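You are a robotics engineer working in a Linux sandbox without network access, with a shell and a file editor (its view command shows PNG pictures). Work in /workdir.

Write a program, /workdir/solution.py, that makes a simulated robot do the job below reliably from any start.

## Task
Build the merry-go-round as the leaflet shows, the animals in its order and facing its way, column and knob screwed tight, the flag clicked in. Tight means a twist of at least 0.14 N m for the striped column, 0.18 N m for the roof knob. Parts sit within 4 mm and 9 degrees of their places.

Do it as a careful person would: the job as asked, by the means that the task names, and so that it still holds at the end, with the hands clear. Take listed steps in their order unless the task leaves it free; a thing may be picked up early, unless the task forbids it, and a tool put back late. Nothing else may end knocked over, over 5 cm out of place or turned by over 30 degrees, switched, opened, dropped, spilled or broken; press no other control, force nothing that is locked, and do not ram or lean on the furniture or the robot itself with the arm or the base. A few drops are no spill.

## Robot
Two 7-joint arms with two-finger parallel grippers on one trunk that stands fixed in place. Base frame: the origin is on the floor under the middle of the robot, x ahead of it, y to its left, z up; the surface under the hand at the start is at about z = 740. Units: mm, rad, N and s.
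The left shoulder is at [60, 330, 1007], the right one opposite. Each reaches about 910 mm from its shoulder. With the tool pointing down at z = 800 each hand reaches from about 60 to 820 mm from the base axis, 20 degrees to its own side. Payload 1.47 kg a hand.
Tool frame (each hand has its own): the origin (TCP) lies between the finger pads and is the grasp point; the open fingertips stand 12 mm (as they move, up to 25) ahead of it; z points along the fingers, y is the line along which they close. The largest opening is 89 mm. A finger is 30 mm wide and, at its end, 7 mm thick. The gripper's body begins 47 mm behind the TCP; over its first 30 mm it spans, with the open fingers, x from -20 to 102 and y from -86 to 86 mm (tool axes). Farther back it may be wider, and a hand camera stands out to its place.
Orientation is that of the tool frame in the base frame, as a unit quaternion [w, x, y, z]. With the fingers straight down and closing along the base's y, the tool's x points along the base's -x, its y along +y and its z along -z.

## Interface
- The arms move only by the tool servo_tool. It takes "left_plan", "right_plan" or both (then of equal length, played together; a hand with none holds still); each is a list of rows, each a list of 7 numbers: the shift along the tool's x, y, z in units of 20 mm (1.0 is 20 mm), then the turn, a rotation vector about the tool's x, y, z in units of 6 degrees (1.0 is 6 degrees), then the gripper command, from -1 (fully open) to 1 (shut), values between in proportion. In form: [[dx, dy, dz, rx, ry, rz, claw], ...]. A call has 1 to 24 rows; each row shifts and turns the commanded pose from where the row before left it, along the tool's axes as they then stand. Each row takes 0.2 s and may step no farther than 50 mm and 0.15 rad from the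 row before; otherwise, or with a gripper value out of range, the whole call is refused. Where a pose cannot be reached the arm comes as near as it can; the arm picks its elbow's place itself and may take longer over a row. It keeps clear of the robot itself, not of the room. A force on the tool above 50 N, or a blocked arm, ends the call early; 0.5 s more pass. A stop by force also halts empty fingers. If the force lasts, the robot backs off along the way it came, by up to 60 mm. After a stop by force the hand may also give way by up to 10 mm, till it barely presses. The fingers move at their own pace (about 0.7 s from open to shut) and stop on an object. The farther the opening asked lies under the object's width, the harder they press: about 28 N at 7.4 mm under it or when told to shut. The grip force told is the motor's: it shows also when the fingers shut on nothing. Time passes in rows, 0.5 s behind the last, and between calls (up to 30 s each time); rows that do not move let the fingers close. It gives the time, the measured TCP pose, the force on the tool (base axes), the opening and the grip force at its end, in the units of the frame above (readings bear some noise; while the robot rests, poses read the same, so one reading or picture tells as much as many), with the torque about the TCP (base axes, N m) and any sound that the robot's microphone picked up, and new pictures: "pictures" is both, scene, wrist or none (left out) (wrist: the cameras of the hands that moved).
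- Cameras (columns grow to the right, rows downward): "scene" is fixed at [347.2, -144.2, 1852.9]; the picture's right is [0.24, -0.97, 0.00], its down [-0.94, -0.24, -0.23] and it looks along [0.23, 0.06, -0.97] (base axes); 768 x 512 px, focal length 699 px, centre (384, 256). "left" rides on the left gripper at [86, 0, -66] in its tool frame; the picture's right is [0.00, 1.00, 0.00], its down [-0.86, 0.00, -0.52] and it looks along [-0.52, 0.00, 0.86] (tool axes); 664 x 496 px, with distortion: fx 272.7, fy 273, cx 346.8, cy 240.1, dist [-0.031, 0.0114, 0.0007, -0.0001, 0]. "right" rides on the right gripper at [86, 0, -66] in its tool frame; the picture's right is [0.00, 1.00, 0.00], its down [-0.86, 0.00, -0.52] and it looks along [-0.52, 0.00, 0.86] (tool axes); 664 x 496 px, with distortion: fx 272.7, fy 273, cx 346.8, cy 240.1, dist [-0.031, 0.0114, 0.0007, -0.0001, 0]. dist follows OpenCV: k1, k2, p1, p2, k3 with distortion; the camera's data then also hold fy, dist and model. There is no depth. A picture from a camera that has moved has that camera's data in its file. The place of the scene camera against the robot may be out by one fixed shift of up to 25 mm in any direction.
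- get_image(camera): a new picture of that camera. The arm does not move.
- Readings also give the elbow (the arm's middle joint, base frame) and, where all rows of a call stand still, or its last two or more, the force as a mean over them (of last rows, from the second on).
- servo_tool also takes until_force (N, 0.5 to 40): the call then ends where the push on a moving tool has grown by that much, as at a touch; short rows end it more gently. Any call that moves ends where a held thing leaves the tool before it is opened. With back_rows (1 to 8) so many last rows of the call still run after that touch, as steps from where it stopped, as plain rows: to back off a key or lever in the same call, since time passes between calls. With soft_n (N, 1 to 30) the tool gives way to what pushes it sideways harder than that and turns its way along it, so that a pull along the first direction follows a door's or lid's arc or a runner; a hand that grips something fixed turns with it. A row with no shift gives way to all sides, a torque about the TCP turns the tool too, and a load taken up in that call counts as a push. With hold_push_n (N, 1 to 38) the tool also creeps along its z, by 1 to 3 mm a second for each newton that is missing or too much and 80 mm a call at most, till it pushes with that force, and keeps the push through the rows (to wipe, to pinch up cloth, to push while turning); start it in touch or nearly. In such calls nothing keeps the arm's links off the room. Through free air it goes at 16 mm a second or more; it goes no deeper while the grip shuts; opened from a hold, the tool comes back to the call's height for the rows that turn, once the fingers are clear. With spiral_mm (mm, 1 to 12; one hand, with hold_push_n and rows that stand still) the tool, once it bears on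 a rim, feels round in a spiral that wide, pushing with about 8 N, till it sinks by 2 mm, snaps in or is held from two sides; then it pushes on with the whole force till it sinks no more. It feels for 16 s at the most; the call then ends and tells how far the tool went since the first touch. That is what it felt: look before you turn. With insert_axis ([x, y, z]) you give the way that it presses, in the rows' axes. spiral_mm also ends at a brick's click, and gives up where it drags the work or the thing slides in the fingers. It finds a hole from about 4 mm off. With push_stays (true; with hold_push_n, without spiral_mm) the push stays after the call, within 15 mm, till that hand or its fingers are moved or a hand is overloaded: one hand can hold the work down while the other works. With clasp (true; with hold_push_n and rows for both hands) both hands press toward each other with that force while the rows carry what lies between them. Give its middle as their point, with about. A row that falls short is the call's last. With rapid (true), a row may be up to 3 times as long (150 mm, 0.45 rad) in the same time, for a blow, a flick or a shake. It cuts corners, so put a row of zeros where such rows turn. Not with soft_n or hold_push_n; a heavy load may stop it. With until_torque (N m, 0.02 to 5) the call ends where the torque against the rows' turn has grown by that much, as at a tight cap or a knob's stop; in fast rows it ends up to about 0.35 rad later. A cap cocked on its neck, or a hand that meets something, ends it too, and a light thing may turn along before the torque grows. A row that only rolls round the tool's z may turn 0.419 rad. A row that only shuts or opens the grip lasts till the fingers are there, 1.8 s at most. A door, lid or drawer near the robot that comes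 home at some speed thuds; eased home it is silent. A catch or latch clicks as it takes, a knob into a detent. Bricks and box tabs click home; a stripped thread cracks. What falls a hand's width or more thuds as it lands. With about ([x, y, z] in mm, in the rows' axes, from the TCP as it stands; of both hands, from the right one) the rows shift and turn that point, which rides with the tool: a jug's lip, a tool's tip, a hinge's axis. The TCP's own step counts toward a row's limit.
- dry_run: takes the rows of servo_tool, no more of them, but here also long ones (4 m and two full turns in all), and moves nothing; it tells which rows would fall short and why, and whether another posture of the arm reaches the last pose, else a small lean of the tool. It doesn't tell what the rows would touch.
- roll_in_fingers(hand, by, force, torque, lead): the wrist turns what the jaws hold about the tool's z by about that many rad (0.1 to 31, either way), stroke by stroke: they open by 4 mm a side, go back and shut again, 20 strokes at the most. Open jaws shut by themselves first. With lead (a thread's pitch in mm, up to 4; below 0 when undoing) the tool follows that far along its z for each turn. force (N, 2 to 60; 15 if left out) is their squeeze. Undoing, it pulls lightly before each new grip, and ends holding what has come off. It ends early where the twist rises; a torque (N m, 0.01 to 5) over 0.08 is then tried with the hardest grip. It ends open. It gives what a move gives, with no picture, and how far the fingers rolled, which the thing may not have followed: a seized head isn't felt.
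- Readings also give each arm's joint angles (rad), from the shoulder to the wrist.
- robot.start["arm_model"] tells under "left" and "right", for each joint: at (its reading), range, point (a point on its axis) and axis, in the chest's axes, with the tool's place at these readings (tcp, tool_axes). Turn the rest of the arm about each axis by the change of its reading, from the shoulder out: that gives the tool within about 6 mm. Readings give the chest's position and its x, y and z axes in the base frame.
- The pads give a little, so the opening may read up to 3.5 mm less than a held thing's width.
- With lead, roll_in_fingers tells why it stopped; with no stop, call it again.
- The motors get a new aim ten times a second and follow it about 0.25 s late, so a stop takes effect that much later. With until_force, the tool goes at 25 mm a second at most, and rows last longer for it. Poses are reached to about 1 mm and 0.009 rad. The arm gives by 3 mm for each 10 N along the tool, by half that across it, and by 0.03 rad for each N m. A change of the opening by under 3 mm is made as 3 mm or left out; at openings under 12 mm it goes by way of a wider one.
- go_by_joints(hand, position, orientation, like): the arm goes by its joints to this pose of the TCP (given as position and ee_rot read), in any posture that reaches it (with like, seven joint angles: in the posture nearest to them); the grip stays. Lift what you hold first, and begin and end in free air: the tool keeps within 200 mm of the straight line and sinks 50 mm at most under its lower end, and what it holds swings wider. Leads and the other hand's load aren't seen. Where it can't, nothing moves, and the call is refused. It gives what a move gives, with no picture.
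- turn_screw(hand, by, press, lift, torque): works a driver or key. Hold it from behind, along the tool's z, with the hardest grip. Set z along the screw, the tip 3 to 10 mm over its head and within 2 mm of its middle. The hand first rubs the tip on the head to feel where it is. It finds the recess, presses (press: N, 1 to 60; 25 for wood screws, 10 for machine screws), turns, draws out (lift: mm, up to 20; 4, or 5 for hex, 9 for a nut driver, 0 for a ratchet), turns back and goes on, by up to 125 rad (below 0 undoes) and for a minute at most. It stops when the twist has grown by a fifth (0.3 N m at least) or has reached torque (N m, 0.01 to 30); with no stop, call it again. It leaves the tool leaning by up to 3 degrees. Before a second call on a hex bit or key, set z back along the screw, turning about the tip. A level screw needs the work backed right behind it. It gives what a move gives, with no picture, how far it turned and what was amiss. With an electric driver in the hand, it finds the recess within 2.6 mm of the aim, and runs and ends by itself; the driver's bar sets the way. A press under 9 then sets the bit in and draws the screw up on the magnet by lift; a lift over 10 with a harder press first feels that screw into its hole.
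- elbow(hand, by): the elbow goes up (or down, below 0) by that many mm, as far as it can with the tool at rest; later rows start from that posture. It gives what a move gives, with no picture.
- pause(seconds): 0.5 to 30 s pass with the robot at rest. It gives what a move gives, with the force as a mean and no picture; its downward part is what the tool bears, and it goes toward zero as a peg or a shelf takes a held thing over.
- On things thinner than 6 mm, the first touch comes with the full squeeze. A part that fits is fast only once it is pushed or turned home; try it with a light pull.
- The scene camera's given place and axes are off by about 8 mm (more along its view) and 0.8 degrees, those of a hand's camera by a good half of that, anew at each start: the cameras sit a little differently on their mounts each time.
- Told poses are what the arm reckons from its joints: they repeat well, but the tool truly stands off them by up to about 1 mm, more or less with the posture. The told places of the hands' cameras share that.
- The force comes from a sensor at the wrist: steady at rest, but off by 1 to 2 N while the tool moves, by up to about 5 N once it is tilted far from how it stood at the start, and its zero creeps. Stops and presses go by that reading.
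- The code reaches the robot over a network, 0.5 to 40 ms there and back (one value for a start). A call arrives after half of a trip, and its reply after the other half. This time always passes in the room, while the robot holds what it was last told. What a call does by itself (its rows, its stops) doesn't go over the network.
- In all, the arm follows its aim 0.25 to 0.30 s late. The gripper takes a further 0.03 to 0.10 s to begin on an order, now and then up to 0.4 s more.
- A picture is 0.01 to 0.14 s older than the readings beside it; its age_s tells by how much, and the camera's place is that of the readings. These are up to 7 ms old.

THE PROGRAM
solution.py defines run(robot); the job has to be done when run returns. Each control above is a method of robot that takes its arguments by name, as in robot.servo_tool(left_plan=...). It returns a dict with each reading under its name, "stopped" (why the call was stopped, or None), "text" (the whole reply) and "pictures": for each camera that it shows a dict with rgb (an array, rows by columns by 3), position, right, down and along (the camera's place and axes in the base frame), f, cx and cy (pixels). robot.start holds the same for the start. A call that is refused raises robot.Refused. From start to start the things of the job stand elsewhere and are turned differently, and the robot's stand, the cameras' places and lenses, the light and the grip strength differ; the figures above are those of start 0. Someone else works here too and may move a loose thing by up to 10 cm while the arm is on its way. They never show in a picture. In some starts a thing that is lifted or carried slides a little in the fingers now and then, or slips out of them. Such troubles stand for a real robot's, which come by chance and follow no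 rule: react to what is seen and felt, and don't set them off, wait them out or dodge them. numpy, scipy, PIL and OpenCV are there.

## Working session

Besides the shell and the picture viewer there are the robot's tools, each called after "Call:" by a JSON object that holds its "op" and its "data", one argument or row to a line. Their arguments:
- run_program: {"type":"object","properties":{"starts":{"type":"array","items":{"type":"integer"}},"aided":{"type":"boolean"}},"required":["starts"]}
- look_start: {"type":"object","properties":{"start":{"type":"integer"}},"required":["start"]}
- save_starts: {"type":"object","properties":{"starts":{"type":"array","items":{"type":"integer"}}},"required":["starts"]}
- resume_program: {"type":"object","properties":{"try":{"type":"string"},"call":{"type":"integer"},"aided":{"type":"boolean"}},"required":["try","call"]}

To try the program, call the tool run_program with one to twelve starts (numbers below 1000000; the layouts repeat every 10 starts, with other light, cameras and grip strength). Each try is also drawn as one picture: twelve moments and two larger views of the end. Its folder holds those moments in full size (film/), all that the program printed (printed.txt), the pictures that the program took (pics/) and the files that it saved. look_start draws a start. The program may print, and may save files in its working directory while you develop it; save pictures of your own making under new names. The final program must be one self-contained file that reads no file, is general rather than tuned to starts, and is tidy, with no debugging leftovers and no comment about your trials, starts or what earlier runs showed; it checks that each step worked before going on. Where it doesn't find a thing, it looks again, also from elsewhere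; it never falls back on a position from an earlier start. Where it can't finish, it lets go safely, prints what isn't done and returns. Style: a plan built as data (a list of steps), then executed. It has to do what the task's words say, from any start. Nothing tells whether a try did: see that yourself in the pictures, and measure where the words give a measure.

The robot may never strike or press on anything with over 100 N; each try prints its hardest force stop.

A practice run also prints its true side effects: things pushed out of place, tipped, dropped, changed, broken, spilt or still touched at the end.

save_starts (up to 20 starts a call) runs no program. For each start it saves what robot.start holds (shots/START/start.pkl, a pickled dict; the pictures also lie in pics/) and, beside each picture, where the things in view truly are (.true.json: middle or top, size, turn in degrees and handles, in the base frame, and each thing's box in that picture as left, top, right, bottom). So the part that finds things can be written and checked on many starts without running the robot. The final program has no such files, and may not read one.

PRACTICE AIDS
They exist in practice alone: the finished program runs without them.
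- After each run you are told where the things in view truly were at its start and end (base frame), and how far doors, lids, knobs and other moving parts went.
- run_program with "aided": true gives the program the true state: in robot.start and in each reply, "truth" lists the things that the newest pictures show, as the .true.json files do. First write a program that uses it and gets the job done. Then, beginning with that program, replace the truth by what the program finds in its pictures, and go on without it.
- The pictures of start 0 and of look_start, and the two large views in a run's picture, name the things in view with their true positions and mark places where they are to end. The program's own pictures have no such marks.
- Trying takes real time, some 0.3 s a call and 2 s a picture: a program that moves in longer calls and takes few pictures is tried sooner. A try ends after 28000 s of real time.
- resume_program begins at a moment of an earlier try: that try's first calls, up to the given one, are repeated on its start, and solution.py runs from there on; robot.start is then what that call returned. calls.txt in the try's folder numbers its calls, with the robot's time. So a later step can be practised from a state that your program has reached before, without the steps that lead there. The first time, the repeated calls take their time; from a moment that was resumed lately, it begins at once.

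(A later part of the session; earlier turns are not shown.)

```bash
cd /workdir && cat dev/60_find.py dev/70_table.py dev/trace.py dev/b.sh
```

```text
# ---------------------------------------------------------------------------------------------------- finding

SEEN = 0.5                  # the score from which a part counts as seen where it is expected ...
FOUND = 0.62                # ... and where it is not
TABLE_AREA = np.array([(230, -760), (960, 690)])


def spots(view, part, height, others):
    """Where the middle of the part may be, judged by the patches of its colour."""
    mask = ((view.tint(part.kind.colours[:1]) > 0.5) * view.open).astype(np.uint8)
    size = 2 * round(view.scale(np.r_[view.eye[:2, 3], TABLE_Z]) * {'roof': 22, 'column': 7, 'flag': 10}.get(part.name, 1))
    mask = cv2.morphologyEx(mask, cv2.MORPH_CLOSE, cv2.getStructuringElement(cv2.MORPH_ELLIPSE, (size + 1, size + 1)))
    found = []
    for contour in cv2.findContours(mask, cv2.RETR_EXTERNAL, cv2.CHAIN_APPROX_NONE)[0]:
        if len(contour) < 14:
            continue
        pixel, sides, _ = cv2.minAreaRect(contour)
        point = view.at_height(pixel, height)
        if point is None or (point[:2] < TABLE_AREA[0]).any() or (point[:2] > TABLE_AREA[1]).any():
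            continue
        length = max(sides) / view.scale(point)
        behind = view.at_height(pixel, TABLE_Z)
        taken = any(norm(other.middle - point) < 22 or hidden(
            other.shape, other.pose, view.eye[:3, 3], [behind if part.kind.colours[0] in other.kind.colours else point])[0]
            for other in others if other is not part and other.pose is not None)
        if 0.6 * part.extents[1] < length < 1.45 * part.extents[2] + 8 and not taken:
            found.append(point)
    return found


def nearest_views(views, point, count):
    views = [view for view in views if view.shows(point[None])[0]]
    return sorted(views, key=lambda view: norm(view.eye[:3, 3] - point))[:count]


def settle(views, part, T, others, span, present=False):
    """The best pose on the table near T, and its score."""
    T = search(views, part, T, others, span, present=present)[0]
    racked = part.kind.lift and T[2, 2] > 0.98
    T = refine(views, part, on_table(T, 0.015, 0.02) if racked else on_table(T), others)
    return search(views, part, T, others, present=present)


def evidence(views, part, T, others, score):
    """The score as weighed by the length of the edges in sight, so that no pose wins by hiding its misfits."""
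    sets = [Edges(view, part, T, others, 140) for view in views]
    return (score - 0.25) * sum(edges.stride * edges.weights.sum() for edges in sets) ** 0.7


def locate(views, part, T, others, span, present=False):
    """Like settle, whichever way the part is turned."""
    def best(T, yaws, span):
        tries = [search(views[:2], part, part.moved(T, apply(T, part.heart), yaw), (), span, present=present) for yaw in yaws]
        return [T for T, score in sorted(tries, key=lambda result: -result[1]) if score > 0.5 * SEEN]

    yaws = part.yaws(T)
    rough = best(T, yaws, span)[:3]
    if len(yaws) > 1:
        rough = [(best(T, yaws[1] * np.linspace(-0.4, 0.4, 5), 3) or [T])[0] for T in rough]
    return max((settle(views, part, T, others, 3, present) for T in rough), default=(T, 0.0),
               key=lambda result: evidence(views, part, result[0], others, result[1]))


def find(views, part, stances, others, count=1, present=False):
    """Poses (the best first) at which the pictures show such a part, in one of the stances but anywhere."""
    results = []
    for stance in stances:
        places = []
        for view in views:
            for point in spots(view, part, apply(stance, part.heart)[2], others):
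                if all(norm(point - place) > 14 for place in places):
                    places.append(point)
        results += [locate(nearest_views(views, place, 3), part, part.moved(stance, place), others,
                           6 + 0.14 * part.shape.radius, present) for place in places]
    chosen = []
    for T, score in sorted(results, key=lambda result: -result[1]):
        if score > (SEEN if present else FOUND) and all(norm(apply(T, part.heart) - apply(other, part.heart)) > 25 for other in chosen):
            chosen.append(T)
    return chosen[:count]


def sight(views, part):
    """Where each picture, taken by itself, shows a big part; the poses have the camera's error in them."""
    rest, found = part.resting(Z), []
    for view in views:
        for point in spots(view, part, apply(rest, part.heart)[2], ()):
            tries = [search([view], part, part.moved(rest, point, yaw), (), 25) for yaw in part.yaws(rest)]
            T = max(tries, key=lambda result: result[1])[0]
            T = refine([view], part, Guess(T, pose(T[:3, 3]), (15, 15, 15, 0.01, 0.01, 0.3)), (), (5, 3.5, 2.5, 1.5))
            if Edges(view, part, T, ()).share > 0.7 and search([view], part, T, ())[1] > SEEN:
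                found.append((view, part, T))
    middle = np.median([T[:2, 3] for _, _, T in found] or [(0, 0)], axis=0)
    return [(view, part, T) for view, _, T in found if norm(T[:2, 3] - middle) < 25]


def find_leaflet(views, leaflet):
    """The pose at which the leaflet, standing behind the parts, covers most of the white and least of the rest."""
    sheet = leaflet.shape.cloud[:45 * 32].reshape(45, 32, 3)[::4, ::4].reshape(-1, 3)
    best, steps = np.array([800.0, 0.0, 0.0]), np.array([30.0, 40.0, 0.1])
    for counts in ((5, 10, 5), (3, 3, 3), (3, 3, 3)):
        grid = best + steps * np.array(list(itertools.product(*(range(-k, k + 1) for k in counts))))
        points = np.array([apply(pose((x, y, TABLE_Z), rot(Z * yaw)), sheet) for x, y, yaw in grid])
        scores = 0
        for view in views:
            white, pixels = cv2.blur(view.tint(('white',)), (9, 9)), view.project(points)
            scores = scores + (view.shows(points) * (sample(white, pixels.clip(-9, 3e3)) - 0.4)).sum(1)
        best, steps = grid[np.argmax(scores)], steps / 3
    return settle(views, leaflet, pose((*best[:2], TABLE_Z), rot(Z * best[2])), (), 24)


def find_holder(views, holder, poles, others):
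    """The holder has one more place than there are poles, at either end of their row."""
    feet = np.array([pole.pose[:3, 3] for pole in poles])
    along = np.linalg.svd(feet - feet.mean(0))[2][0]
    tries = [holder.moved(holder.resting(Z), feet.mean(0) + side * along * POLE_PITCH / 2, heading(along))
             for side in (1, -1)]
    near = nearest_views(views, feet.mean(0), 4)
    return max((search(near, holder, T, others, 2) for T in tries), key=lambda result: result[1])


# ---------------------------------------------------------------------------------------------------- the table

NUDGE = 150.0               # how far from where it was a part is looked for first


class Table:
    """What is known of the things on the table, kept up to date from pictures."""

    def __init__(self, names):
        self.parts = [Part(name) for name in names]

    def __getitem__(self, name):
        return next(part for part in self.parts if part.name == name)

    def all(self, name, built):
        return [part for part in self.parts if part.name == name and part.built == built]

    @property
    def toy(self):
        return [part for part in self.parts if part.built]

    @property
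    def riders(self):
        """The parts that turn with the platform."""
        return [part for part in self.toy if part.name == 'platform' or part.slot is not None]

    @property
    def missing(self):
        return [part for part in self.parts if part.pose is None]

    def clouds(self, *without):
        return [apply(part.pose, part.shape.cloud) for part in self.parts if part.pose is not None and part not in without]

    def carry(self, parts, change):
        for part in parts:
            part.pose = change @ part.pose

    def spin(self, angle):
        self.carry(self.riders, turned(np.eye(4), Z * angle, self['platform'].pose[:3, 3]))

    def discover(self, views):
        """Looks in the pictures for the parts whose places are not known."""
        for name in dict.fromkeys(part.name for part in self.missing if part.name not in ('leaflet', 'holder')):
            wanted = [part for part in self.missing if part.name == name]
            first = wanted[0]
            stances = [first.resting(up) for up in (*first.kind.rests, *(first.kind.falls if first.fallen else ()))]
            for part, T in zip(wanted, find(views, first, stances, self.parts, len(wanted))):
                part.pose = T
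        poles, holder = self.all('pole', built=False), self['holder']
        if holder.pose is None and sum(pole.pose is not None for pole in poles) == 4:
            holder.pose = find_holder(views, holder, poles, self.parts)[0]
            for pole in poles:
                pole.pose = pose(pole.pose[:3, 3], holder.pose[:3, :3])

    def relocate(self, view, part):
        """Measures a loose part anew, at its old place or near it; tells whether the picture shows it."""
        best = settle([view], part, part.pose, self.parts, 3, True)
        if best[1] < (SEEN if part.name == 'pole' else 0.78):
            rivals = [locate([view], part, part.pose, self.parts, 9, True)]
            rivals += [search([view], part, T, self.parts, present=True) for T in find([view], part, [part.pose], self.parts, 3, True)]
            best = max([best] + [(T, score - 0.05) for T, score in rivals if apart(T, part.pose)[0] < NUDGE],
                       key=lambda result: result[1])
        part.pose = best[0] if best[1] > SEEN - 0.04 else part.pose
        return best[1] > SEEN - 0.04

    def review(self, view, *but):
        """Follows up the loose parts that are no longer where the picture should show them."""
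        for part in self.parts:
            if part.pose is None or part.built or part in but or part.name in ('leaflet', 'holder'):
                continue
            plain_sight = view.scale(part.middle) > 0.55 and Edges(view, part, part.pose, self.parts).share > 0.8
            if plain_sight and search([view], part, part.pose, self.parts, 4, present=True)[1] < SEEN - 0.1:
                self.relocate(view, part)

    def track_toy(self, view, ignore=0.0):
        """Measures where the toy stands and how its platform is turned; shifts of less than `ignore` are left out."""
        broad = [part for part in self.toy if part.name in ('base', 'platform', 'roof')]
        anchor = broad[-1] if broad[-1].name != 'roof' or view.eye[2, 3] > broad[-1].pose[2, 3] + 40 else broad[-2]
        poles = self.all('pole', built=True) * (anchor.name == 'platform')
        model = Part('platform', platform_shape(tuple(pole.slot for pole in poles))) if poles else anchor
        others = [part for part in self.parts if part is not anchor and part not in poles]
        T, score = settle([view], model, anchor.pose, others, 4, True)
        if score < 0.7:
            rivals = [locate([view], model, anchor.pose, others, 10, True)]
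            rivals += [search([view], model, T, others, present=True) for T in
                       find([view], model, [anchor.pose], [part for part in others if not part.built], 1, True)]
            T, score = max([(T, score + 0.03)] + rivals, key=lambda result: result[1])
        if score > SEEN and apart(anchor.pose, T)[0] > ignore:
            self.move_toy(anchor, T)
            if 0 < len(poles) < 4:
                self.move_toy(anchor, refine([view], anchor, on_table(anchor.pose), self.parts, (2, 1.5)))
        return score > SEEN

    def move_toy(self, anchor, T):
        self.carry(self.toy, pose(np.r_[T[:2, 3] - anchor.pose[:2, 3], 0]))
        if anchor.name == 'platform':
            self.spin(wrap(heading(T[:, 0]) - heading(anchor.pose[:, 0]), SQUARE))

    def track_upright(self, view, part):
        """Measures how a pole leans, or else the toy's place by this part; tells how well the picture bears that out."""
        lean, play = (0.025, 0.3) if part.name == 'pole' else (0.002, 1.5)
        guess = Guess(part.pose, part.pose @ pose(Z * 8), (play, play, 0.4, lean, lean, 0.015))
        T = refine([view], part, guess, self.parts, (5, 3.5, 2.5, 1.5))
        score = search([view], part, T, self.parts, present=True)[1]
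        if score > SEEN and part.name == 'pole':
            part.pose = T
        elif score > SEEN and part.slot is None and Edges(view, part, T, self.parts).share > 0.6:
            self.carry(self.toy, pose(np.r_[(apply(T, part.heart) - part.middle)[:2], 0]))
        return score

    def track_load(self, view):
        """Measures how the part sits in the hand; tells how far it has slid.

        Only a clear gain in the picture makes it believe in a slide, and only a clearer one in a swivel.
        """
        arm, part = view.arm, view.arm.load
        frame, believed = view.tool @ pose(apply(arm.hold, arm.grip.point)), view.tool @ arm.hold

        def fit(T, slide, swivel):
            return refine([view], part, Guess(T, frame, (slide, 0.3, slide, 0.004, swivel, 0.01)), ())

        tries = {angle: search([view], part, turned(believed, view.tool[:3, 1] * rad(angle), frame[:3, 3]), (), 8,
                               view.tool[:3, [0, 2]].T, True) for angle in range(-20, 21, 4)}
        slid, swivelled = fit(tries[0][0], 4, 0.004), fit(max(tries.values(), key=lambda result: result[1])[0], 4, 0.08)
        part.pose = fit(believed, 0.5, 0.004)
        for rival, margin in ((slid, 0.15), (swivelled, 0.35)):
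            if advantage(view, part, rival, part.pose) > margin + 0.2 * (part.name == 'pole'):
                part.pose = rival
        arm.hold = inv(view.tool) @ part.pose
        return apart(believed, part.pose)


# ---- development trace (not part of the final program)
import pickle, time, traceback
np.set_printoptions(suppress=True, linewidth=200, precision=1)
DEV = dict(depth=0, n=0, truth={}, t0=time.process_time(), pics=0)
TRUE_NAMES = {'merry-go-round base': 'base', 'round platform': 'platform', 'square pole': 'pole', 'striped roof': 'roof', 'striped column': 'column', 'roof knob': 'knob', 'peg flag': 'flag'}
def log(*a):
    with open('log.txt', 'a') as f: print(f"{DEV['n']:4d}" + ' ' * DEV['depth'], *a, file=f)
def extra(l): return ' | '.join(x.split('; the commanded pose')[0][:170] for x in l['text'].split('\n') if not x.startswith(('left_', 'right_', 'chest', 'time', 'pictures', 'truth')) and 'joints allow' not in x)
def brief(v):
    if isinstance(v, Arm): return v.side[0].upper()
    if isinstance(v, Part): return v.name
    if isinstance(v, Step): return v.part
    if isinstance(v, Grip): return str(v.name)
    if isinstance(v, Site): return f'site({v.host and v.host.name},{v.slot},{v.spin})'
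    if isinstance(v, Choice): return f'{v.cost:.1f} {brief(v.arm)} {brief(v.grip)} {brief(v.site)}'
    if isinstance(v, View): return 'v%d' % v.number
    if isinstance(v, np.ndarray) and v.shape == (4, 4): return f'{v[:3, 3].round().astype(int)}z{(v[:3, 2] * 10).round().astype(int)}x{(v[:3, 0] * 10).round().astype(int)}'
    if isinstance(v, float): return f'{v:.2f}'
    if isinstance(v, tuple) and len(v) < 4: return '(' + ','.join(map(brief, v)) + ')'
    if isinstance(v, list): return f'[{len(v)}]'
    return str(v)[:60]
def off(part):
    ts = [t for t in DEV['truth'].get(part.name, [])]
    if part.pose is None or not ts: return ''
    c = apply(part.pose, part.shape.corners); mid = apply(part.pose, part.shape.middle)
    t = min(ts, key=lambda t: norm(np.array(t['centre']) - mid))
    return f"{part.name} off {mid - t['centre']} yaw {np.degrees(wrap(heading(part.pose[:, 0]) - rad(t['yaw']), part.kind.period or 1e-9)):.0f} tilt {t['tilt']}/{np.degrees(math.acos(min(1, part.pose[2, 2]))):.1f}"
def traced(cls, name, after=None, quiet=False):
    f = getattr(cls, name)
    def g(self, *a, **k):
        if not quiet: log(name, *map(brief, a))
        DEV['depth'] += 1
        try:
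            r = f(self, *a, **k)
        except Trouble as e:
            if not hasattr(e, 'told'): e.told = 1; log('!!', type(e).__name__, e)
            raise
        finally:
            DEV['depth'] -= 1
        if quiet: log(name, *map(brief, a), '->', brief(r), after(self, *a) if after else '')
        return r
    setattr(cls, name, g)
for _n in 'calibrate_camera inspect pick line_up enter lower turn_tight make_handy relay spin straddle recover confirm search_near set_down'.split():
    if hasattr(Builder, _n): traced(Builder, _n)
traced(Builder, 'sink', lambda s, a, site, b: f'h {site.height(a.load):.1f} F {a.read("contact_force")}', True); traced(Builder, 'best', quiet=True); traced(Builder, 'lookout', quiet=True); traced(Builder, 'starts_thread', lambda s, a: f'{a.tool[:3, 3]} F {a.read("contact_force")}', True); traced(Builder, 'push_home', quiet=True)
traced(Table, 'relocate', lambda s, v, p: off(p), True); traced(Table, 'track_upright', lambda s, v, p: off(p), True)
traced(Table, 'track_load', lambda s, v: off(v.arm.load), True); traced(Table, 'track_toy', lambda s, v: off(s['platform'] if s['platform'].built else s['base']), True)
traced(Table, 'discover', lambda s, *a: [p.name for p in s.missing], True)
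_travel = Builder.travel
def travel(self, arm, goal):
    try: _travel(self, arm, goal)
    except Trouble as e: log('travel failed', brief(arm), brief(arm.aim), brief(goal), arm.read('joint angles'), e); raise
Builder.travel = travel
_look = Arm.look
def look(self):
    v = _look(self); v.number = DEV['n']; DEV['pics'] += 1
    if self.load and DEV['truth'].get(self.load.name):
        t = min(DEV['truth'][self.load.name], key=lambda t: norm(np.array(t['centre']) - self.load.middle)); c = apply(inv(self.tool), t['centre'])
        if DEV.get('held') is not self.taken_from: DEV['held'], DEV['c'] = self.taken_from, apply(self.hold, self.load.shape.middle)
        if norm(c - DEV['c']) > 2.2: log('?? SLID', self.load.name, c - DEV['c'], 'down is', -self.tool[2, :3], 'tilt', t['tilt'])
        DEV['c'] = c
    pickle.dump(dict(DEV['picture'][self.side], tool=self.tool, gap=self.gap, side=self.side, truth=DEV['raw'], mount=self.mount, gain=self.gain, load=self.load and (self.load.name, self.hold, vars(self.grip)), parts=[(p.name, p.pose, p.built, p.slot) for p in DEV['builder'].table.parts]), open(f'v{v.number}.pkl', 'wb'))
    return v
Arm.look = look
class Spy:
    def __init__(s, robot): s.robot = robot; s.start = robot.start; s.Refused = robot.Refused
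    def __getattr__(s, name):
        def call(**k):
            DEV['n'] += 1; r = getattr(s.robot, name)(**k)
            if name == 'get_image':
                DEV['picture'], DEV['raw'] = r['pictures'], r.get('truth'); DEV['truth'] = {}
                for t in r.get('truth') or []: DEV['truth'].setdefault(TRUE_NAMES.get(t['name'], t['name'].replace('wooden ', '')), []).append(t)
            elif name == 'elbow': log('elbow', k['hand'][0], round(k['by']), np.array(r[k['hand'] + '_joint angles']))
            elif name == 'dry_run':
                if 'fall short' in r['text']: log('dry', r['text'][:200].replace('\n', ' '))
            else:
                side = k.get('hand') or ('left' if 'left_plan' in k else 'right'); e = extra(r).replace('the force on the tool changed by as much as was asked', 'touch')
                if e or name != 'servo_tool' or 'hold_push_n' in k or DEV.get('e'): log(name[:5], side[0], np.array(r[side + '_position']), 'F', np.array(r[side + '_contact_force']), 'gap', r[side + '_finger_gap'], e)
                DEV['e'] = 'touch' in e
            DEV['time'] = r.get('time', DEV.get('time'))
            if (DEV['time'] or 0) > DEV.get('until', 600): log('!! time cap'); print('time cap'); raise SystemExit
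            return r
        return call
_carry_out = Builder.carry_out
def carry_out(self, step):
    number = [k for k, s in enumerate(PLAN) if s is step][0]
    if number < DEV.get('skip', 0): return True
    state = dict(step=number, parts=[(p.pose, p.built, p.slot) for p in self.table.parts], arms=[(a.mount, a.gain, a.opening) for a in self.arms], n=DEV['n'], time=DEV.get('time'))
    pickle.dump(state, open(f'state{number}.pkl', 'wb'))
    log(f"== step {number} {step.part} t={DEV.get('time')} cpu={time.process_time() - DEV['t0']:.0f} pics={DEV['pics']}")
    if number >= STOP: raise SystemExit
    DEV['until'] = (DEV.get('time') or 1e5) + 520
    return _carry_out(self, step)
Builder.carry_out = carry_out
_survey = Builder.survey
def survey(self):
    DEV['builder'] = self
    if RESUME:
        state = pickle.loads(RESUME); DEV['skip'], DEV['n'] = state['step'], state['n']; DEV['time'] = state.get('time')
        for p, v in zip(self.table.parts, state['parts']): p.pose, p.built, p.slot = v
        for a, v in zip(self.arms, state['arms']): a.mount, a.gain, a.opening = v
        return
    _survey(self)
    for a in self.arms: log('mount', a.mount[:3, 3], np.degrees(rotvec(a.mount)))
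Builder.survey = survey
_run = run
def run(robot):
    try: _run(Spy(robot))
    except SystemExit: pass
    except Exception: log(traceback.format_exc()); print(traceback.format_exc()[-300:])
    log(f"== end t={DEV.get('time')} cpu={time.process_time() - DEV['t0']:.0f} pics={DEV['pics']}")
_line_up = Builder.line_up
def line_up(self, arm, site):
    if arm.load.name in DROP and site.host:
        roll = DROP.pop(arm.load.name); log('?? practice drop', arm.load.name)
        arm.go([turned(shifted(arm.aim, Z * 25 + (-40 * X if arm.load.name == 'pole' else 0)), arm.load.pose[:3, 0] * rad(roll), arm.load.middle)])
        arm.set_gap(arm.gap + 25); arm.set_gap(0)
    return _line_up(self, arm, site)
Builder.line_up = line_up
#!/bin/bash
# b.sh            final build;  b.sh dev [STOP] [runs/NNN_startS/stateK.pkl]   build with the trace
cd /workdir; cat dev/[0-9][0-9]_*.py > solution.py
if [ "$1" = dev ]; then
  cat dev/trace.py >> solution.py; echo "STOP = ${2:-99}" >> solution.py; echo "DROP = dict($DROP)" >> solution.py
  python3 -c "
import sys,pickle
b=open(sys.argv[1],'rb').read() if sys.argv[1] else None
print('RESUME =',repr(b))
if b: print('resume at call',pickle.loads(b)['n'],file=sys.stderr)" "$3" >> solution.py
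fi
python3 -c "import ast;ast.parse(open('/workdir/solution.py').read())"; wc -l solution.py
```

```bash
cd /workdir && cat dev/20_mesh.py dev/50_views.py dev/55_fit.py
```

```text
# ---------------------------------------------------------------------------------------------------- shapes

def lathe(profile, sides=48, phase=0.0):
    """Faces of a body of revolution; the profile (radius, height) runs from the bottom round the outside to the top."""
    angles = (np.arange(sides + 1) + phase) * 2 * math.pi / sides
    rings = [np.c_[r * np.cos(angles), r * np.sin(angles), np.full(sides + 1, z)] for r, z in profile]
    return [np.array([a[k], a[k + 1], b[k + 1], b[k]]) for a, b in zip(rings, rings[1:]) for k in range(sides)]


def bar(profile):
    """Like lathe, with a square section; the profile gives half widths."""
    return lathe([(r * math.sqrt(2), z) for r, z in profile], 4, 0.5)


def slab(outline, thickness):
    """Faces of an outline (x, z; anticlockwise) drawn out along y."""
    near, far = (np.array([(x, y, z) for x, z in outline], float) for y in (-thickness / 2, thickness / 2))
    return [near, far[::-1]] + [np.array([near[k], near[k - 1], far[k - 1], far[k]]) for k in range(len(near))]


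def square_rim(corners):
    """The rim of an upright square hole (corners anticlockwise from above) as edges."""
    corners = np.array(corners, float)
    top = unit(np.cross(corners[2] - corners[0], corners[3] - corners[1]))
    return [(corners[k - 1], corners[k], top, unit(np.cross(Z, corners[k] - corners[k - 1]))) for k in range(4)]


class Shape:
    """A polyhedron, kept as points along its edges (to match with pictures) and as triangles (to see what it hides)."""

    def __init__(self, faces, rims=()):
        sides, triangles, normals = {}, [], []
        for face in faces:
            normal = unit(np.cross(face, np.roll(face, -1, 0)).sum(0))
            keys = [tuple(np.round(p, 3)) for p in face]
            for k in range(len(face)):
                if keys[k - 1] != keys[k]:
                    sides.setdefault(frozenset((keys[k - 1], keys[k])), [face[k - 1], face[k]]).append(normal)
                if k > 1 and len({keys[0], keys[k - 1], keys[k]}) == 3:
                    triangles.append((face[0], face[k - 1], face[k]))
                    normals.append(normal)
        edges = [(*e[:3], e[-1]) for e in sides.values()]
        samples = []
        for number, (a, b, n1, n2) in enumerate(edges + list(rims)):
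            count = max(1, round(norm(b - a) / 1.5))
            samples += [(*(a + (b - a) * (k + 0.5) / count), *unit(b - a), *n1, *n2, number >= len(edges))
                        for k in range(count)]
        samples = np.array(samples)
        cells = np.round(samples[:, :3] / (6 if np.ptp(samples[:, 0]) > 150 else 3))
        self.cloud = samples[np.unique(cells, axis=0, return_index=True)[1], :3]
        bend = (samples[:, 6:9] * samples[:, 9:12]).sum(1)
        samples, bend = samples[bend < 0.9999], bend[bend < 0.9999]
        self.points, self.tangents, self.normals1, self.normals2 = (samples[:, k:k + 3] for k in (0, 3, 6, 9))
        self.sharp, self.rim = bend < 0.8, samples[:, 12] > 0
        self.triangles, self.normals = np.array(triangles), np.array(normals)
        self.corners = np.unique(np.round(self.triangles.reshape(-1, 3), 3), axis=0)
        self.middle = (self.corners.min(0) + self.corners.max(0)) / 2
        self.radius = float(np.linalg.norm(self.corners - self.middle, axis=1).max())


# ---------------------------------------------------------------------------------------------------- pictures

WOOD = np.array([160.0, 120.0, 68.0])      # the table's colour, against which each camera is balanced

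COLOURS = {  # ranges of hue (degrees), saturation and value in a balanced picture
    'blue': ((195, 245), (0.22, 2), (25, 500)),
    'teal': ((135, 190), (0.25, 2), (35, 500)),
    'green': ((88, 135), (0.35, 2), (30, 500)),
    'yellow': ((29.5, 58), (0.7, 2), (35, 500)),
    'orange': ((10, 28), (0.68, 2), (35, 500)),
    'red': ((-7, 12), (0.6, 2), (40, 500)),
    'pink': ((-35, 12), (0.42, 2), (40, 500)),
    'purple': ((262, 335), (0.22, 2), (25, 500)),
    'wood': ((20, 45), (0.4, 0.75), (30, 500)),
    'white': ((-400, 400), (-1, 0.42), (70, 500)),
}


def sample(image, pixels, method=cv2.INTER_LINEAR):
    """The image's values at an array of pixels."""
    shape = (*pixels.shape[:-1], *image.shape[2:])
    if not pixels.size:
        return np.zeros(shape)
    return cv2.remap(image, pixels.astype(np.float32).reshape(len(pixels), -1, 2), None, method).reshape(shape)


class View:
    """A picture of a hand's camera, with the means to project into it."""

    def __init__(self, arm, picture):
        self.arm, self.tool, self.gap = arm, arm.tool, arm.gap
        axes = Rotation.from_matrix(np.transpose([picture[k] for k in ('right', 'down', 'along')])).as_matrix()
        self.told = pose(picture['position'], axes)
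        self.K = np.array([[picture['f'], 0, picture['cx']], [0, picture['fy'], picture['cy']], [0, 0, 1]])
        self.distortion = np.array(picture['dist'], float)
        self.rgb = picture['rgb'].astype(np.float32)
        if arm.gain is None:
            arm.gain = (WOOD / self.table_colour()).astype(np.float32)
        self.rgb *= arm.gain
        self.hsv = cv2.cvtColor(cv2.GaussianBlur(self.rgb, (0, 0), 0.6), cv2.COLOR_RGB2HSV)
        self.hsv[..., 1] += 0.0009 * (self.hsv[..., 2] - 150)       # the light's glaze makes bright faces paler
        self.shade = 100 * np.log(self.rgb + 25)
        self.tints = {}

    @property
    def eye(self):
        return self.told @ self.arm.mount

    def project(self, points):
        q = apply(inv(self.eye), points)
        x, y = (q[..., k] / np.maximum(q[..., 2], 1.0) for k in (0, 1))
        (k1, k2, p1, p2, k3), r = self.distortion, x * x + y * y
        gain = 1 + r * (k1 + r * (k2 + r * k3))
        bent = np.stack([x * gain + 2 * p1 * x * y + p2 * (r + 2 * x * x),
                         y * gain + 2 * p2 * x * y + p1 * (r + 2 * y * y)], -1)
        return bent * np.diag(self.K)[:2] + self.K[:2, 2]

    def slopes(self, points):
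        """How the pixel of each point moves as the point does (2 x 3 each)."""
        return np.stack([self.project(points + 0.05 * e) - self.project(points - 0.05 * e) for e in (X, Y, Z)], -1) * 10

    def at_height(self, pixel, z):
        """Where the ray through a pixel comes down to the height z (None if it does not)."""
        flat = cv2.undistortPoints(np.array([[pixel]], float), self.K, self.distortion)[0, 0]
        ray = self.eye[:3, :3] @ np.r_[flat, 1]
        return self.eye[:3, 3] + ray * (z - self.eye[2, 3]) / ray[2] if ray[2] < -0.1 else None

    def scale(self, point):
        """Pixels per mm at a point."""
        return self.K[0, 0] / max(apply(inv(self.eye), point)[2], 40)

    def open(self):
        """The pixels that the hand leaves free."""
        mask = np.zeros(self.rgb.shape[:2], np.uint8)
        mask[4:-4, 4:-4] = 1
        for box in hand_boxes(self.gap)[:13]:
            hull = cv2.convexHull(self.project(apply(self.tool, box_corners(box))).clip(-3e3, 3e3).astype(np.int32))
            cv2.fillConvexPoly(mask, hull, 0)
        return cv2.erode(mask, np.ones((5, 5), np.uint8))

    def shows(self, points):
        """Which of the points lie in the picture and are not behind the hand."""
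        pixels, local = self.project(points), apply(inv(self.tool), points)
        inside = ((pixels > 6) & (pixels < np.array(self.rgb.shape[1::-1]) - 7)).all(-1)
        return inside & ((sample(self.open, pixels.clip(-9, 3e3), cv2.INTER_NEAREST) > 0) | (local[..., 0] > 16))

    def table_colour(self):
        points = np.stack(np.meshgrid(np.arange(300, 780, 6), np.arange(-600, 600, 6), TABLE_Z), -1).reshape(-1, 3)
        colours = sample(self.rgb, self.project(points[self.shows(points)])) + 1
        for _ in range(4):
            chroma = np.log(colours / colours[:, 1:2])
            off = np.linalg.norm(chroma - np.median(chroma, axis=0), axis=1)
            colours = colours[off <= np.quantile(off, 0.75)]
        return np.median(colours, axis=0)

    def tint(self, names):
        """For each pixel, how well it matches one of these colours, from 0 to 1."""
        if names not in self.tints:
            if len(names) > 1:
                self.tints[names] = np.max([self.tint((name,)) for name in names], axis=0)
            else:
                ranges = np.array(COLOURS[names[0]], np.float32)
                off = self.hsv - ranges.mean(1)
                off[..., 0] = wrap(off[..., 0], 360)
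                inside = (np.ptp(ranges, axis=1) / 2 - np.abs(off)) / np.float32([4, 0.12, 25])
                self.tints[names] = np.clip(inside + 0.5, 0, 1).min(2)
        return self.tints[names]

    def contrast(self):
        """For each pixel, the tensor (xx, xy, yy) whose quadratic form is the squared contrast along a direction."""
        smooth = cv2.GaussianBlur(self.shade, (0, 0), 0.8)
        dx, dy = (cv2.Sobel(smooth, -1, *order, scale=1 / 8) for order in ((1, 0), (0, 1)))
        return np.dstack([(dx * dx).sum(2), (dx * dy).sum(2), (dy * dy).sum(2)])


def hidden(shape, T, eye, points):
    """Which of the points a shape at the pose T hides from the eye."""
    eye, points = apply(inv(T), eye), apply(inv(T), points)
    rays, triangles = points - eye, shape.triangles - eye
    lengths = np.linalg.norm(rays, axis=1)
    miss = np.linalg.norm(np.cross(rays, shape.middle - eye), axis=1) / lengths
    near = np.flatnonzero((miss < shape.radius) & (lengths > norm(shape.middle - eye) - shape.radius))
    result = np.zeros(len(points), bool)
    if len(near):
        a, b, c = triangles[(triangles[:, 0] * shape.normals).sum(1) < 0].transpose(1, 0, 2)
        ab, bc, ca = (rays[near] @ np.cross(*pair).T for pair in ((a, b), (b, c), (c, a)))
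        volume = (a * np.cross(b, c)).sum(1)
        share = volume / (ab + bc + ca + 1e-9)
        crossed = (ab * bc > 0) & (bc * ca > 0) & (share > 0) & (share < 1 - 1.0 / lengths[near, None])
        result[near] = crossed @ -np.sign(volume) > 0
    return result


class Edges:
    """Points along those edges of a part that a view should show if the part has the pose T."""

    def __init__(self, view, part, T, others, most=260):
        self.view, self.part, shape, eye = view, part, part.shape, view.eye[:3, 3]
        toward = unit(apply(inv(T), eye) - shape.points)
        f1, f2 = (toward * shape.normals1).sum(1), (toward * shape.normals2).sum(1)
        outer = (f1 * f2 < 0) & ~shape.rim & (~shape.sharp | (np.maximum(f1, f2) > 0.1))
        index = np.flatnonzero(outer | (shape.sharp & ~shape.rim & (np.minimum(f1, f2) > 0.25)))
        stride = math.ceil(0.7 / view.scale(apply(T, shape.middle)))
        self.stride = max(math.ceil(len(index) / most), stride)
        index = np.r_[index[::self.stride], np.flatnonzero(shape.rim & (f1 > 0.2))[::stride]]
        index = index[~hidden(shape, T, eye, apply(T, shape.points[index]))]
        total, points = len(index), apply(T, shape.points[index])
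        seen = view.shows(points) if total else np.zeros(0, bool)
        for other in others:
            if other is not part and other.pose is not None and seen.any():
                seen[seen] = ~hidden(other.shape, other.pose, eye, points[seen])
        index, self.points = index[seen], points[seen]
        self.share, self.own, self.outer = len(index) / max(total, 1), shape.points[index], outer[index]
        self.pixels, self.slopes = view.project(self.points), view.slopes(self.points)
        along, out = (np.einsum('nij,nj->ni', self.slopes, v[index] @ T[:3, :3].T)
                      for v in (shape.tangents, shape.normals1 + shape.normals2))
        across = unit(along)[:, ::-1] * (1, -1)
        self.normals = across * np.where((across * out).sum(1) < 0, -1, 1)[:, None]
        self.plain = part.plain[index, None]
        self.weights = np.where(self.outer, 1.0, np.where(shape.rim[index], 0.6, 0.3))

    def __len__(self):
        return len(self.points)

    def tints(self, pixels):
        """How much the picture has of the part's colours just inside and just outside these places of the edges."""
        step = 1.7 * self.normals[:, None]
        tint = self.view.tint(self.part.kind.colours)
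        return (np.where(self.plain, 1, sample(tint, pixels - step)),
                np.where(self.plain, 0.5, sample(tint, pixels + step)))

    def fits(self, shifts, present):
        """How well the picture bears out each point (0 to 1) after each of these shifts of the part.

        If the part is known to be present, its colours count less: they are not to be relied on in shade or glare.
        """
        pixels = self.pixels[:, None] + np.einsum('nij,sj->nsi', self.slopes, shifts)
        (nx, ny), (inside, outside) = self.normals.T, self.tints(pixels)
        squared = np.einsum('nsk,nk->ns', sample(self.view.contrast, pixels), np.c_[nx * nx, 2 * nx * ny, ny * ny])
        edge, either = np.abs(squared) / (np.abs(squared) + 30), np.maximum(inside, outside)
        fits = np.where(self.outer[:, None], inside * (0.7 * edge + 0.3 * (1 - outside)), either * (0.5 + 0.5 * edge))
        return 0.3 * fits + 0.7 * edge * (0.6 + 0.4 * np.where(self.outer[:, None], inside, either)) if present else fits

    def agreement(self, shifts, present):
        weights = np.maximum(self.weights, 0.7 * present)
        return weights @ self.fits(shifts, present) * self.weights.sum() / weights.sum()

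    def match(self, reach):
        """Moves each pixel across its edge onto the picture's edge, and weighs it by how clear that is."""
        steps = np.arange(-reach - 1.5, reach + 1.6, 0.5)
        pixels = self.pixels[:, None] + steps[:, None] * self.normals[:, None]
        along = self.normals[:, None, ::-1] * (1, -1)
        shade = sum(sample(self.view.shade, pixels + k * along, cv2.INTER_CUBIC) for k in (-1, 0, 1)) / 3
        rgb = np.exp(shade / 100)
        rise = np.linalg.norm(rgb[:, 4:] - rgb[:, :-4], axis=2)
        before, here, after, steps = rise[:, :-2], rise[:, 1:-1], rise[:, 2:], steps[3:-3]
        inside, outside = self.tints(pixels[:, 3:-3])
        likely = 0.2 + np.where(self.outer[:, None], inside * (1.3 - outside), 0.5)
        merit = ((here >= before) & (here > after)) * here / (here + 25) * likely * np.exp(-(steps / reach) ** 2)
        best = np.arange(len(self)), merit.argmax(1)
        fine = 0.25 * (before[best] - after[best]) / np.minimum(before[best] - 2 * here[best] + after[best], -1e-6)
        self.pixels = self.pixels + (steps[best[1]] + fine.clip(-0.5, 0.5))[:, None] * self.normals
        self.weights = (merit[best] > 0) * np.clip((here[best] - 6) / 20, 0, 1) * np.minimum(likely[best] / 0.7, 1)
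        return self


# ---------------------------------------------------------------------------------------------------- fitting

def motion(x):
    return pose(x[:3], rot(x[3:]))


@dataclass
class Guess:
    """A pose, and how far it may be off: in shift along and turn about the axes of a frame."""
    pose: np.ndarray
    frame: np.ndarray
    spread: tuple
    x: np.ndarray = field(default_factory=lambda: np.zeros(6))

    @property
    def best(self):
        return self.frame @ motion(self.x) @ inv(self.frame) @ self.pose

    def slopes(self, points, gradients):
        """How residuals change with x, given their gradients at the points."""
        R = self.frame[:3, :3]
        return np.c_[gradients @ R, np.cross(points - apply(self.frame, self.x[:3]), gradients) @ R]


def on_table(T, tilt=0.002, turn=0.3):
    return Guess(T, pose(T[:3, 3]), (15, 15, 0.4, tilt, tilt, turn))


def residuals(edges, T, softness):
    """How far the part's edges at the pose T lie from their matches, with weights that play down the outliers."""
    points = apply(T, edges.own)
    off = ((edges.view.project(points) - edges.pixels) * edges.normals).sum(1)
    weights = np.sqrt(edges.weights / (1 + (off / softness) ** 2))
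    return points, weights * off, weights[:, None] * np.einsum('ni,nij->nj', edges.normals, edges.view.slopes(points))


def refine(views, part, guess, others, reaches=(3.5, 2.5, 1.5)):
    """The pose near the guess at which the part's edges lie best on those of the pictures."""
    prior = np.diag(1 / np.square(guess.spread))
    for reach in reaches:
        matches = [edges.match(reach) for edges in (Edges(view, part, guess.best, others) for view in views) if edges]
        for softness in (reach, reach / 2, reach / 3):
            normal, pull = prior.copy(), prior @ guess.x
            for edges in matches:
                points, off, gradients = residuals(edges, guess.best, softness)
                J = guess.slopes(points, gradients)
                normal, pull = normal + J.T @ J, pull + J.T @ off
            guess.x = guess.x - np.linalg.solve(normal, pull)
    return guess.best


def search(views, part, T, others, span=0.0, axes=(X, Y), present=False):
    """The shift of T along two axes, by the span at most, that the pictures bear out best; and how well (0 to 1)."""
    sets = [edges for edges in (Edges(view, part, T, others, 140) for view in views) if edges.share > 0.2]
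    if not sets:
        return T, 0.0
    count = min(round(span * max(edges.view.scale(T[:3, 3]) for edges in sets) / 1.5), 16)
    shifts = np.array(list(itertools.product(np.linspace(-span, span, 2 * count + 1) * (count > 0), repeat=2))) @ axes
    scores = sum(edges.agreement(shifts, present) for edges in sets) / sum(edges.weights.sum() for edges in sets)
    return shifted(T, shifts[scores.argmax()]), float(scores.max())


def advantage(view, part, T, rival):
    """How much better the picture bears out the pose T than its rival, on those edges by which the two differ."""
    scores = []
    for own, other in ((T, rival), (rival, T)):
        edges = Edges(view, part, own, (), 900)
        differ = np.abs(((view.project(apply(other, edges.own)) - edges.pixels) * edges.normals).sum(1)) > 2
        scores.append(edges.fits(np.zeros((1, 3)), True)[differ].sum() / (differ.sum() + 4))
    return scores[0] - scores[1]


def calibrate(arm, sightings):
    """Finds how the camera sits from sightings (view, part, the pose that it seems to have there) of parts at rest."""
    views, parts = (list(dict.fromkeys(sighting[k] for sighting in sightings)) for k in (0, 1))
    matches = [Edges(view, part, T, ()).match(2) for view, part, T in sightings]
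    mount = Guess(np.eye(4), np.eye(4), (8, 8, 8, 0.01, 0.01, 0.01))
    guesses = {part: on_table(pose([*T[:2, 3], TABLE_Z], rot(Z * heading(T[:, 0])))) for _, part, T in sightings}
    guesses.update({view: Guess(np.eye(4), view.tool, (0.3, 0.3, 0.3, 0.001, 0.001, 0.001)) for view in views})
    unknowns = [mount, *guesses.values()]
    columns = {key: np.arange(6) + 6 * (k + 1) for k, key in enumerate(guesses)}
    prior = np.diag(np.concatenate([1 / np.square(guess.spread) for guess in unknowns]))
    for softness in (100, 20, 5, 2, 1, 0.7, 0.5):
        normal, pull = prior.copy(), prior @ np.concatenate([guess.x for guess in unknowns])
        for edges in matches:
            place, jitter = guesses[edges.part], guesses[edges.view]
            points, off, gradients = residuals(edges, jitter.best @ place.best, softness)
            J = np.c_[-Guess(np.eye(4), edges.view.eye, ()).slopes(points, gradients),
                      place.slopes(points, gradients), jitter.slopes(points, gradients)]
            index = np.r_[np.arange(6), columns[edges.part], columns[edges.view]]
            normal[np.ix_(index, index)] += J.T @ J
            pull[index] += J.T @ off
        for guess, step in zip(unknowns, np.linalg.solve(normal, pull).reshape(-1, 6)):
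            guess.x = guess.x - step
        arm.mount = mount.best
    for part in parts:
        part.pose = guesses[part].best
```

```bash
cd /workdir && grep -E '!!|Error|failed|SLID|== ' runs/034_start3[0269]/log.txt | cut -c1-220; cat tmp/h.py tmp/w.py tmp/e.py
```

```text
runs/034_start30/log.txt:  85 == step 0 bearing ring t=186.1 cpu=85 pics=20
runs/034_start30/log.txt: 112 == step 1 platform t=255.7 cpu=92 pics=26
runs/034_start30/log.txt: 148 == step 2 column t=316.2 cpu=96 pics=33
runs/034_start30/log.txt: 200 == step 3 pole t=514.2 cpu=101 pics=42
runs/034_start30/log.txt: 237 == step 4 pole t=579.5 cpu=105 pics=48
runs/034_start30/log.txt: 252  ?? SLID pole [-0.2  0.8  2.1] down is [0.2 0.  1. ] tilt 0
runs/034_start30/log.txt: 263 == step 5 pole t=620.8 cpu=107 pics=54
runs/034_start30/log.txt: 288 == step 6 pole t=659.3 cpu=110 pics=60
runs/034_start30/log.txt: 313 == step 7 pony t=698.1 cpu=112 pics=66
runs/034_start30/log.txt: 341 == step 8 elephant t=750.1 cpu=114 pics=72
runs/034_start30/log.txt: 365  ?? SLID elephant [ 2.3 -1.  -0.6] down is [-0.6  0.2  0.8] tilt 15
runs/034_start30/log.txt: 400 == step 9 rabbit t=850.2 cpu=120 pics=81
runs/034_start30/log.txt: 449 == step 10 lion t=947.5 cpu=125 pics=90
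runs/034_start30/log.txt: 469  ?? SLID lion [2.3 0.4 0.1] down is [-0.6  0.   0.8] tilt 1
runs/034_start30/log.txt: 481 == step 11 roof t=1007.8 cpu=128 pics=96
runs/034_start30/log.txt: 516 == step 12 crown ring t=1067.5 cpu=131 pics=103
runs/034_start30/log.txt: 540 == step 13 knob t=1109.8 cpu=135 pics=109
runs/034_start30/log.txt: 590 == step 14 flag t=1349.8 cpu=139 pics=119
runs/034_start30/log.txt: 595 == end t=1364.4 cpu=144 pics=119
runs/034_start32/log.txt:  87 == step 0 bearing ring t=176.3 cpu=79 pics=20
runs/034_start32/log.txt:  93  !! Moved the bearing ring has been moved
runs/034_start32/log.txt: 119 == step 1 platform t=276.3 cpu=93 pics=28
runs/034_start32/log.txt: 153 == step 2 column t=333.4 cpu=97 pics=35
runs/034_start32/log.txt: 202 == step 3 pole t=534.9 cpu=102 pics=44
runs/034_start32/log.txt: 237 == step 4 pole t=599.9 cpu=105 pics=50
runs/034_start32/log.txt: 263 == step 5 pole t=641.5 cpu=107 pics=56
runs/034_start32/log.txt: 290 == step 6 pole t=679.4 cpu=110 pics=62
runs/034_start32/log.txt: 315 == step 7 pony t=721.6 cpu=112 pics=68
runs/034_start32/log.txt: 330  ?? SLID pony [ 2.5  0.3 -0.7] down is [-0.6  0.2  0.8] tilt 14
runs/034_start32/log.txt: 348 == step 8 elephant t=789.4 cpu=117 pics=74
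runs/034_start32/log.txt: 361  ?? SLID elephant [ 1.1 -0.3 -2. ] down is [-0.6 -0.2  0.8] tilt 14
runs/034_start32/log.txt: 378 == step 9 rabbit t=850.1 cpu=122 pics=80
runs/034_start32/log.txt: 418 == step 10 lion t=916.0 cpu=127 pics=86
runs/034_start32/log.txt: 444  ?? SLID lion [ 0.7 -0.2 -2.1] down is [-0.6 -0.2  0.8] tilt 14
runs/034_start32/log.txt: 461 == step 11 roof t=984.1 cpu=131 pics=92
runs/034_start32/log.txt: 490 == step 12 crown ring t=1029.4 cpu=135 pics=99
runs/034_start32/log.txt: 514 == step 13 knob t=1070.9 cpu=139 pics=105
runs/034_start32/log.txt: 545 == step 14 flag t=1272.8 cpu=142 pics=111
runs/034_start32/log.txt: 548 == end t=1282.8 cpu=146 pics=111
runs/034_start36/log.txt:  84 == step 0 bearing ring t=178.0 cpu=85 pics=20
runs/034_start36/log.txt: 110 == step 1 platform t=250.7 cpu=88 pics=26
runs/034_start36/log.txt: 149 == step 2 column t=313.6 cpu=92 pics=33
runs/034_start36/log.txt: 215 == step 3 pole t=531.3 cpu=99 pics=46
runs/034_start36/log.txt: 234  ?? SLID pole [ 0.3  0.6 -2.2] down is [0.2 0.  1. ] tilt 0
runs/034_start36/log.txt: 245 == step 4 pole t=584.1 cpu=102 pics=52
runs/034_start36/log.txt: 271 == step 5 pole t=628.6 cpu=105 pics=58
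runs/034_start36/log.txt: 298 == step 6 pole t=674.1 cpu=108 pics=64
runs/034_start36/log.txt: 324 == step 7 pony t=720.6 cpu=110 pics=70
runs/034_start36/log.txt: 353 == step 8 elephant t=773.2 cpu=114 pics=76
runs/034_start36/log.txt: 384 == step 9 rabbit t=829.5 cpu=118 pics=83
runs/034_start36/log.txt: 430 == step 10 lion t=902.7 cpu=120 pics=89
runs/034_start36/log.txt: 469 == step 11 roof t=967.4 cpu=123 pics=95
runs/034_start36/log.txt: 489  !! Trouble the fingers did not get hold of the roof
runs/034_start36/log.txt: 498  !! Moved the roof has been moved
runs/034_start36/log.txt: 524 == step 12 crown ring t=1055.3 cpu=130 pics=107
runs/034_start36/log.txt: 548 == step 13 knob t=1093.6 cpu=134 pics=113
runs/034_start36/log.txt: 579 == step 14 flag t=1294.0 cpu=137 pics=119
runs/034_start36/log.txt: 639 == end t=1400.8 cpu=143 pics=129
runs/034_start39/log.txt:  87 == step 0 bearing ring t=183.4 cpu=82 pics=20
runs/034_start39/log.txt: 114 == step 1 platform t=256.0 cpu=85 pics=26
runs/034_start39/log.txt: 148 == step 2 column t=312.8 cpu=89 pics=33
runs/034_start39/log.txt: 170  ?? SLID column [-3.5 -0.2  0.2] down is [-1.  0. -0.] tilt 0
runs/034_start39/log.txt: 193 == step 3 pole t=498.8 cpu=93 pics=42
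runs/034_start39/log.txt: 294 == step 4 pole t=640.7 cpu=96 pics=48
runs/034_start39/log.txt: 319 == step 5 pole t=682.1 cpu=99 pics=54
runs/034_start39/log.txt: 348 == step 6 pole t=727.6 cpu=102 pics=60
runs/034_start39/log.txt: 373 == step 7 pony t=767.2 cpu=105 pics=66
runs/034_start39/log.txt: 400 == step 8 elephant t=815.8 cpu=108 pics=72
runs/034_start39/log.txt: 428 == step 9 rabbit t=863.6 cpu=111 pics=78
runs/034_start39/log.txt: 441  ?? SLID rabbit [ 1.9  0.4 -1.3] down is [-0.6  0.2  0.8] tilt 15
runs/034_start39/log.txt: 459 == step 10 lion t=918.0 cpu=113 pics=84
runs/034_start39/log.txt: 490 == step 11 roof t=972.4 cpu=116 pics=90
runs/034_start39/log.txt: 522 == step 12 crown ring t=1032.1 cpu=120 pics=97
runs/034_start39/log.txt: 546 == step 13 knob t=1072.6 cpu=123 pics=103
runs/034_start39/log.txt: 578 == step 14 flag t=1274.9 cpu=126 pics=109
runs/034_start39/log.txt: 620 travel failed L [ 578  120 1000]z[-7 -7  0]x[ 0  0 10] [ 380  400 1100]z[ 4 -7 -6]x[ 3 -5  8] [-0.2  1.5  1.1  0.4  0.4  2.2 -1.7] the left hand cannot get clear
runs/034_start39/log.txt: 620 == end t=1338.4 cpu=131 pics=115
exec(open('/workdir/tmp/w.py').read().rsplit("if __name__",1)[0])
def V(run,n): return restore(glob.glob(f'/workdir/runs/{run}*/v{n}.pkl')[0])
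def true(v,name,near=None):
    ts=[tpose(t) for t in v.truth if tname(t)==name]
    return min(ts,key=lambda T:norm(T[:3,3]-near[:3,3])) if near is not None else ts[0]
# w.py RUN n1 n2 ... : overlay believed parts (before that picture was used) on saved views
import os; os.environ['UPTO']='89'
exec(open('/workdir/tmp/d.py').read())
def restore(f):
    p=pickle.load(open(f,'rb')); a=FakeArm(p['side']); a.mount=p['mount']; a.gain=p['gain']; v=load(f,{p['side']:a})
    tab=Table([q[0] for q in p['parts']])
    for part,q in zip(tab.parts,p['parts']): part.pose,part.built,part.slot=q[1:]
    if p['load']:
        a.hold=p['load'][1]; a.grip=Grip(**p['load'][2]); a.load=min([q for q in tab.parts if q.name==p['load'][0] and q.pose is not None],key=lambda q:norm(q.pose[:3,3]-(v.tool@a.hold)[:3,3]))
    return v,tab
def draw(v,tab,k=1.0,box=(0,0,664,400)):
    im=np.clip(v.rgb[...,::-1],0,255).astype(np.uint8)[box[1]:box[3],box[0]:box[2]]; im=cv2.resize(im,None,fx=k,fy=k,interpolation=cv2.INTER_CUBIC)
    for p in tab.parts:
        if p.pose is not None and apply(inv(v.eye),p.middle)[2]>20:
            for u in ((Edges(v,p,p.pose,tab.parts).pixels-box[:2]+.5)*k-.5).round().astype(int): cv2.circle(im,tuple(u.tolist()),0,(255,255,0),-1)
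    cv2.putText(im,v.name,(3,12),0,0.45,(0,255,255)); return im
if __name__=='__main__':
    d=glob.glob(f'/workdir/runs/{sys.argv[1]}*')[0]; ims=[]
    for a in sys.argv[2:]:
        n,*o=a.split(':'); v,tab=restore(f'{d}/v{n}.pkl')
        if o: b=tuple(map(int,o[0].split(','))); ims.append(draw(v,tab,min(664/(b[2]-b[0]),400/(b[3]-b[1])),b))
        else: ims.append(draw(v,tab))
    tile(ims,min(2,len(ims)))
def sub(f,a,b):
    import glob
    p=glob.glob('/workdir/dev/'+f+'*')[0]; s=open(p).read(); assert s.count(a)>=1,(f,a); open(p,'w').write(s.replace(a,b))
def cut(f,a,b,new):
    import glob
    p=glob.glob('/workdir/dev/'+f+'*')[0]; s=open(p).read(); i=s.index(a); j=s.index(b,i+1) if b else len(s); open(p,'w').write(s[:i]+new+s[j:])
```

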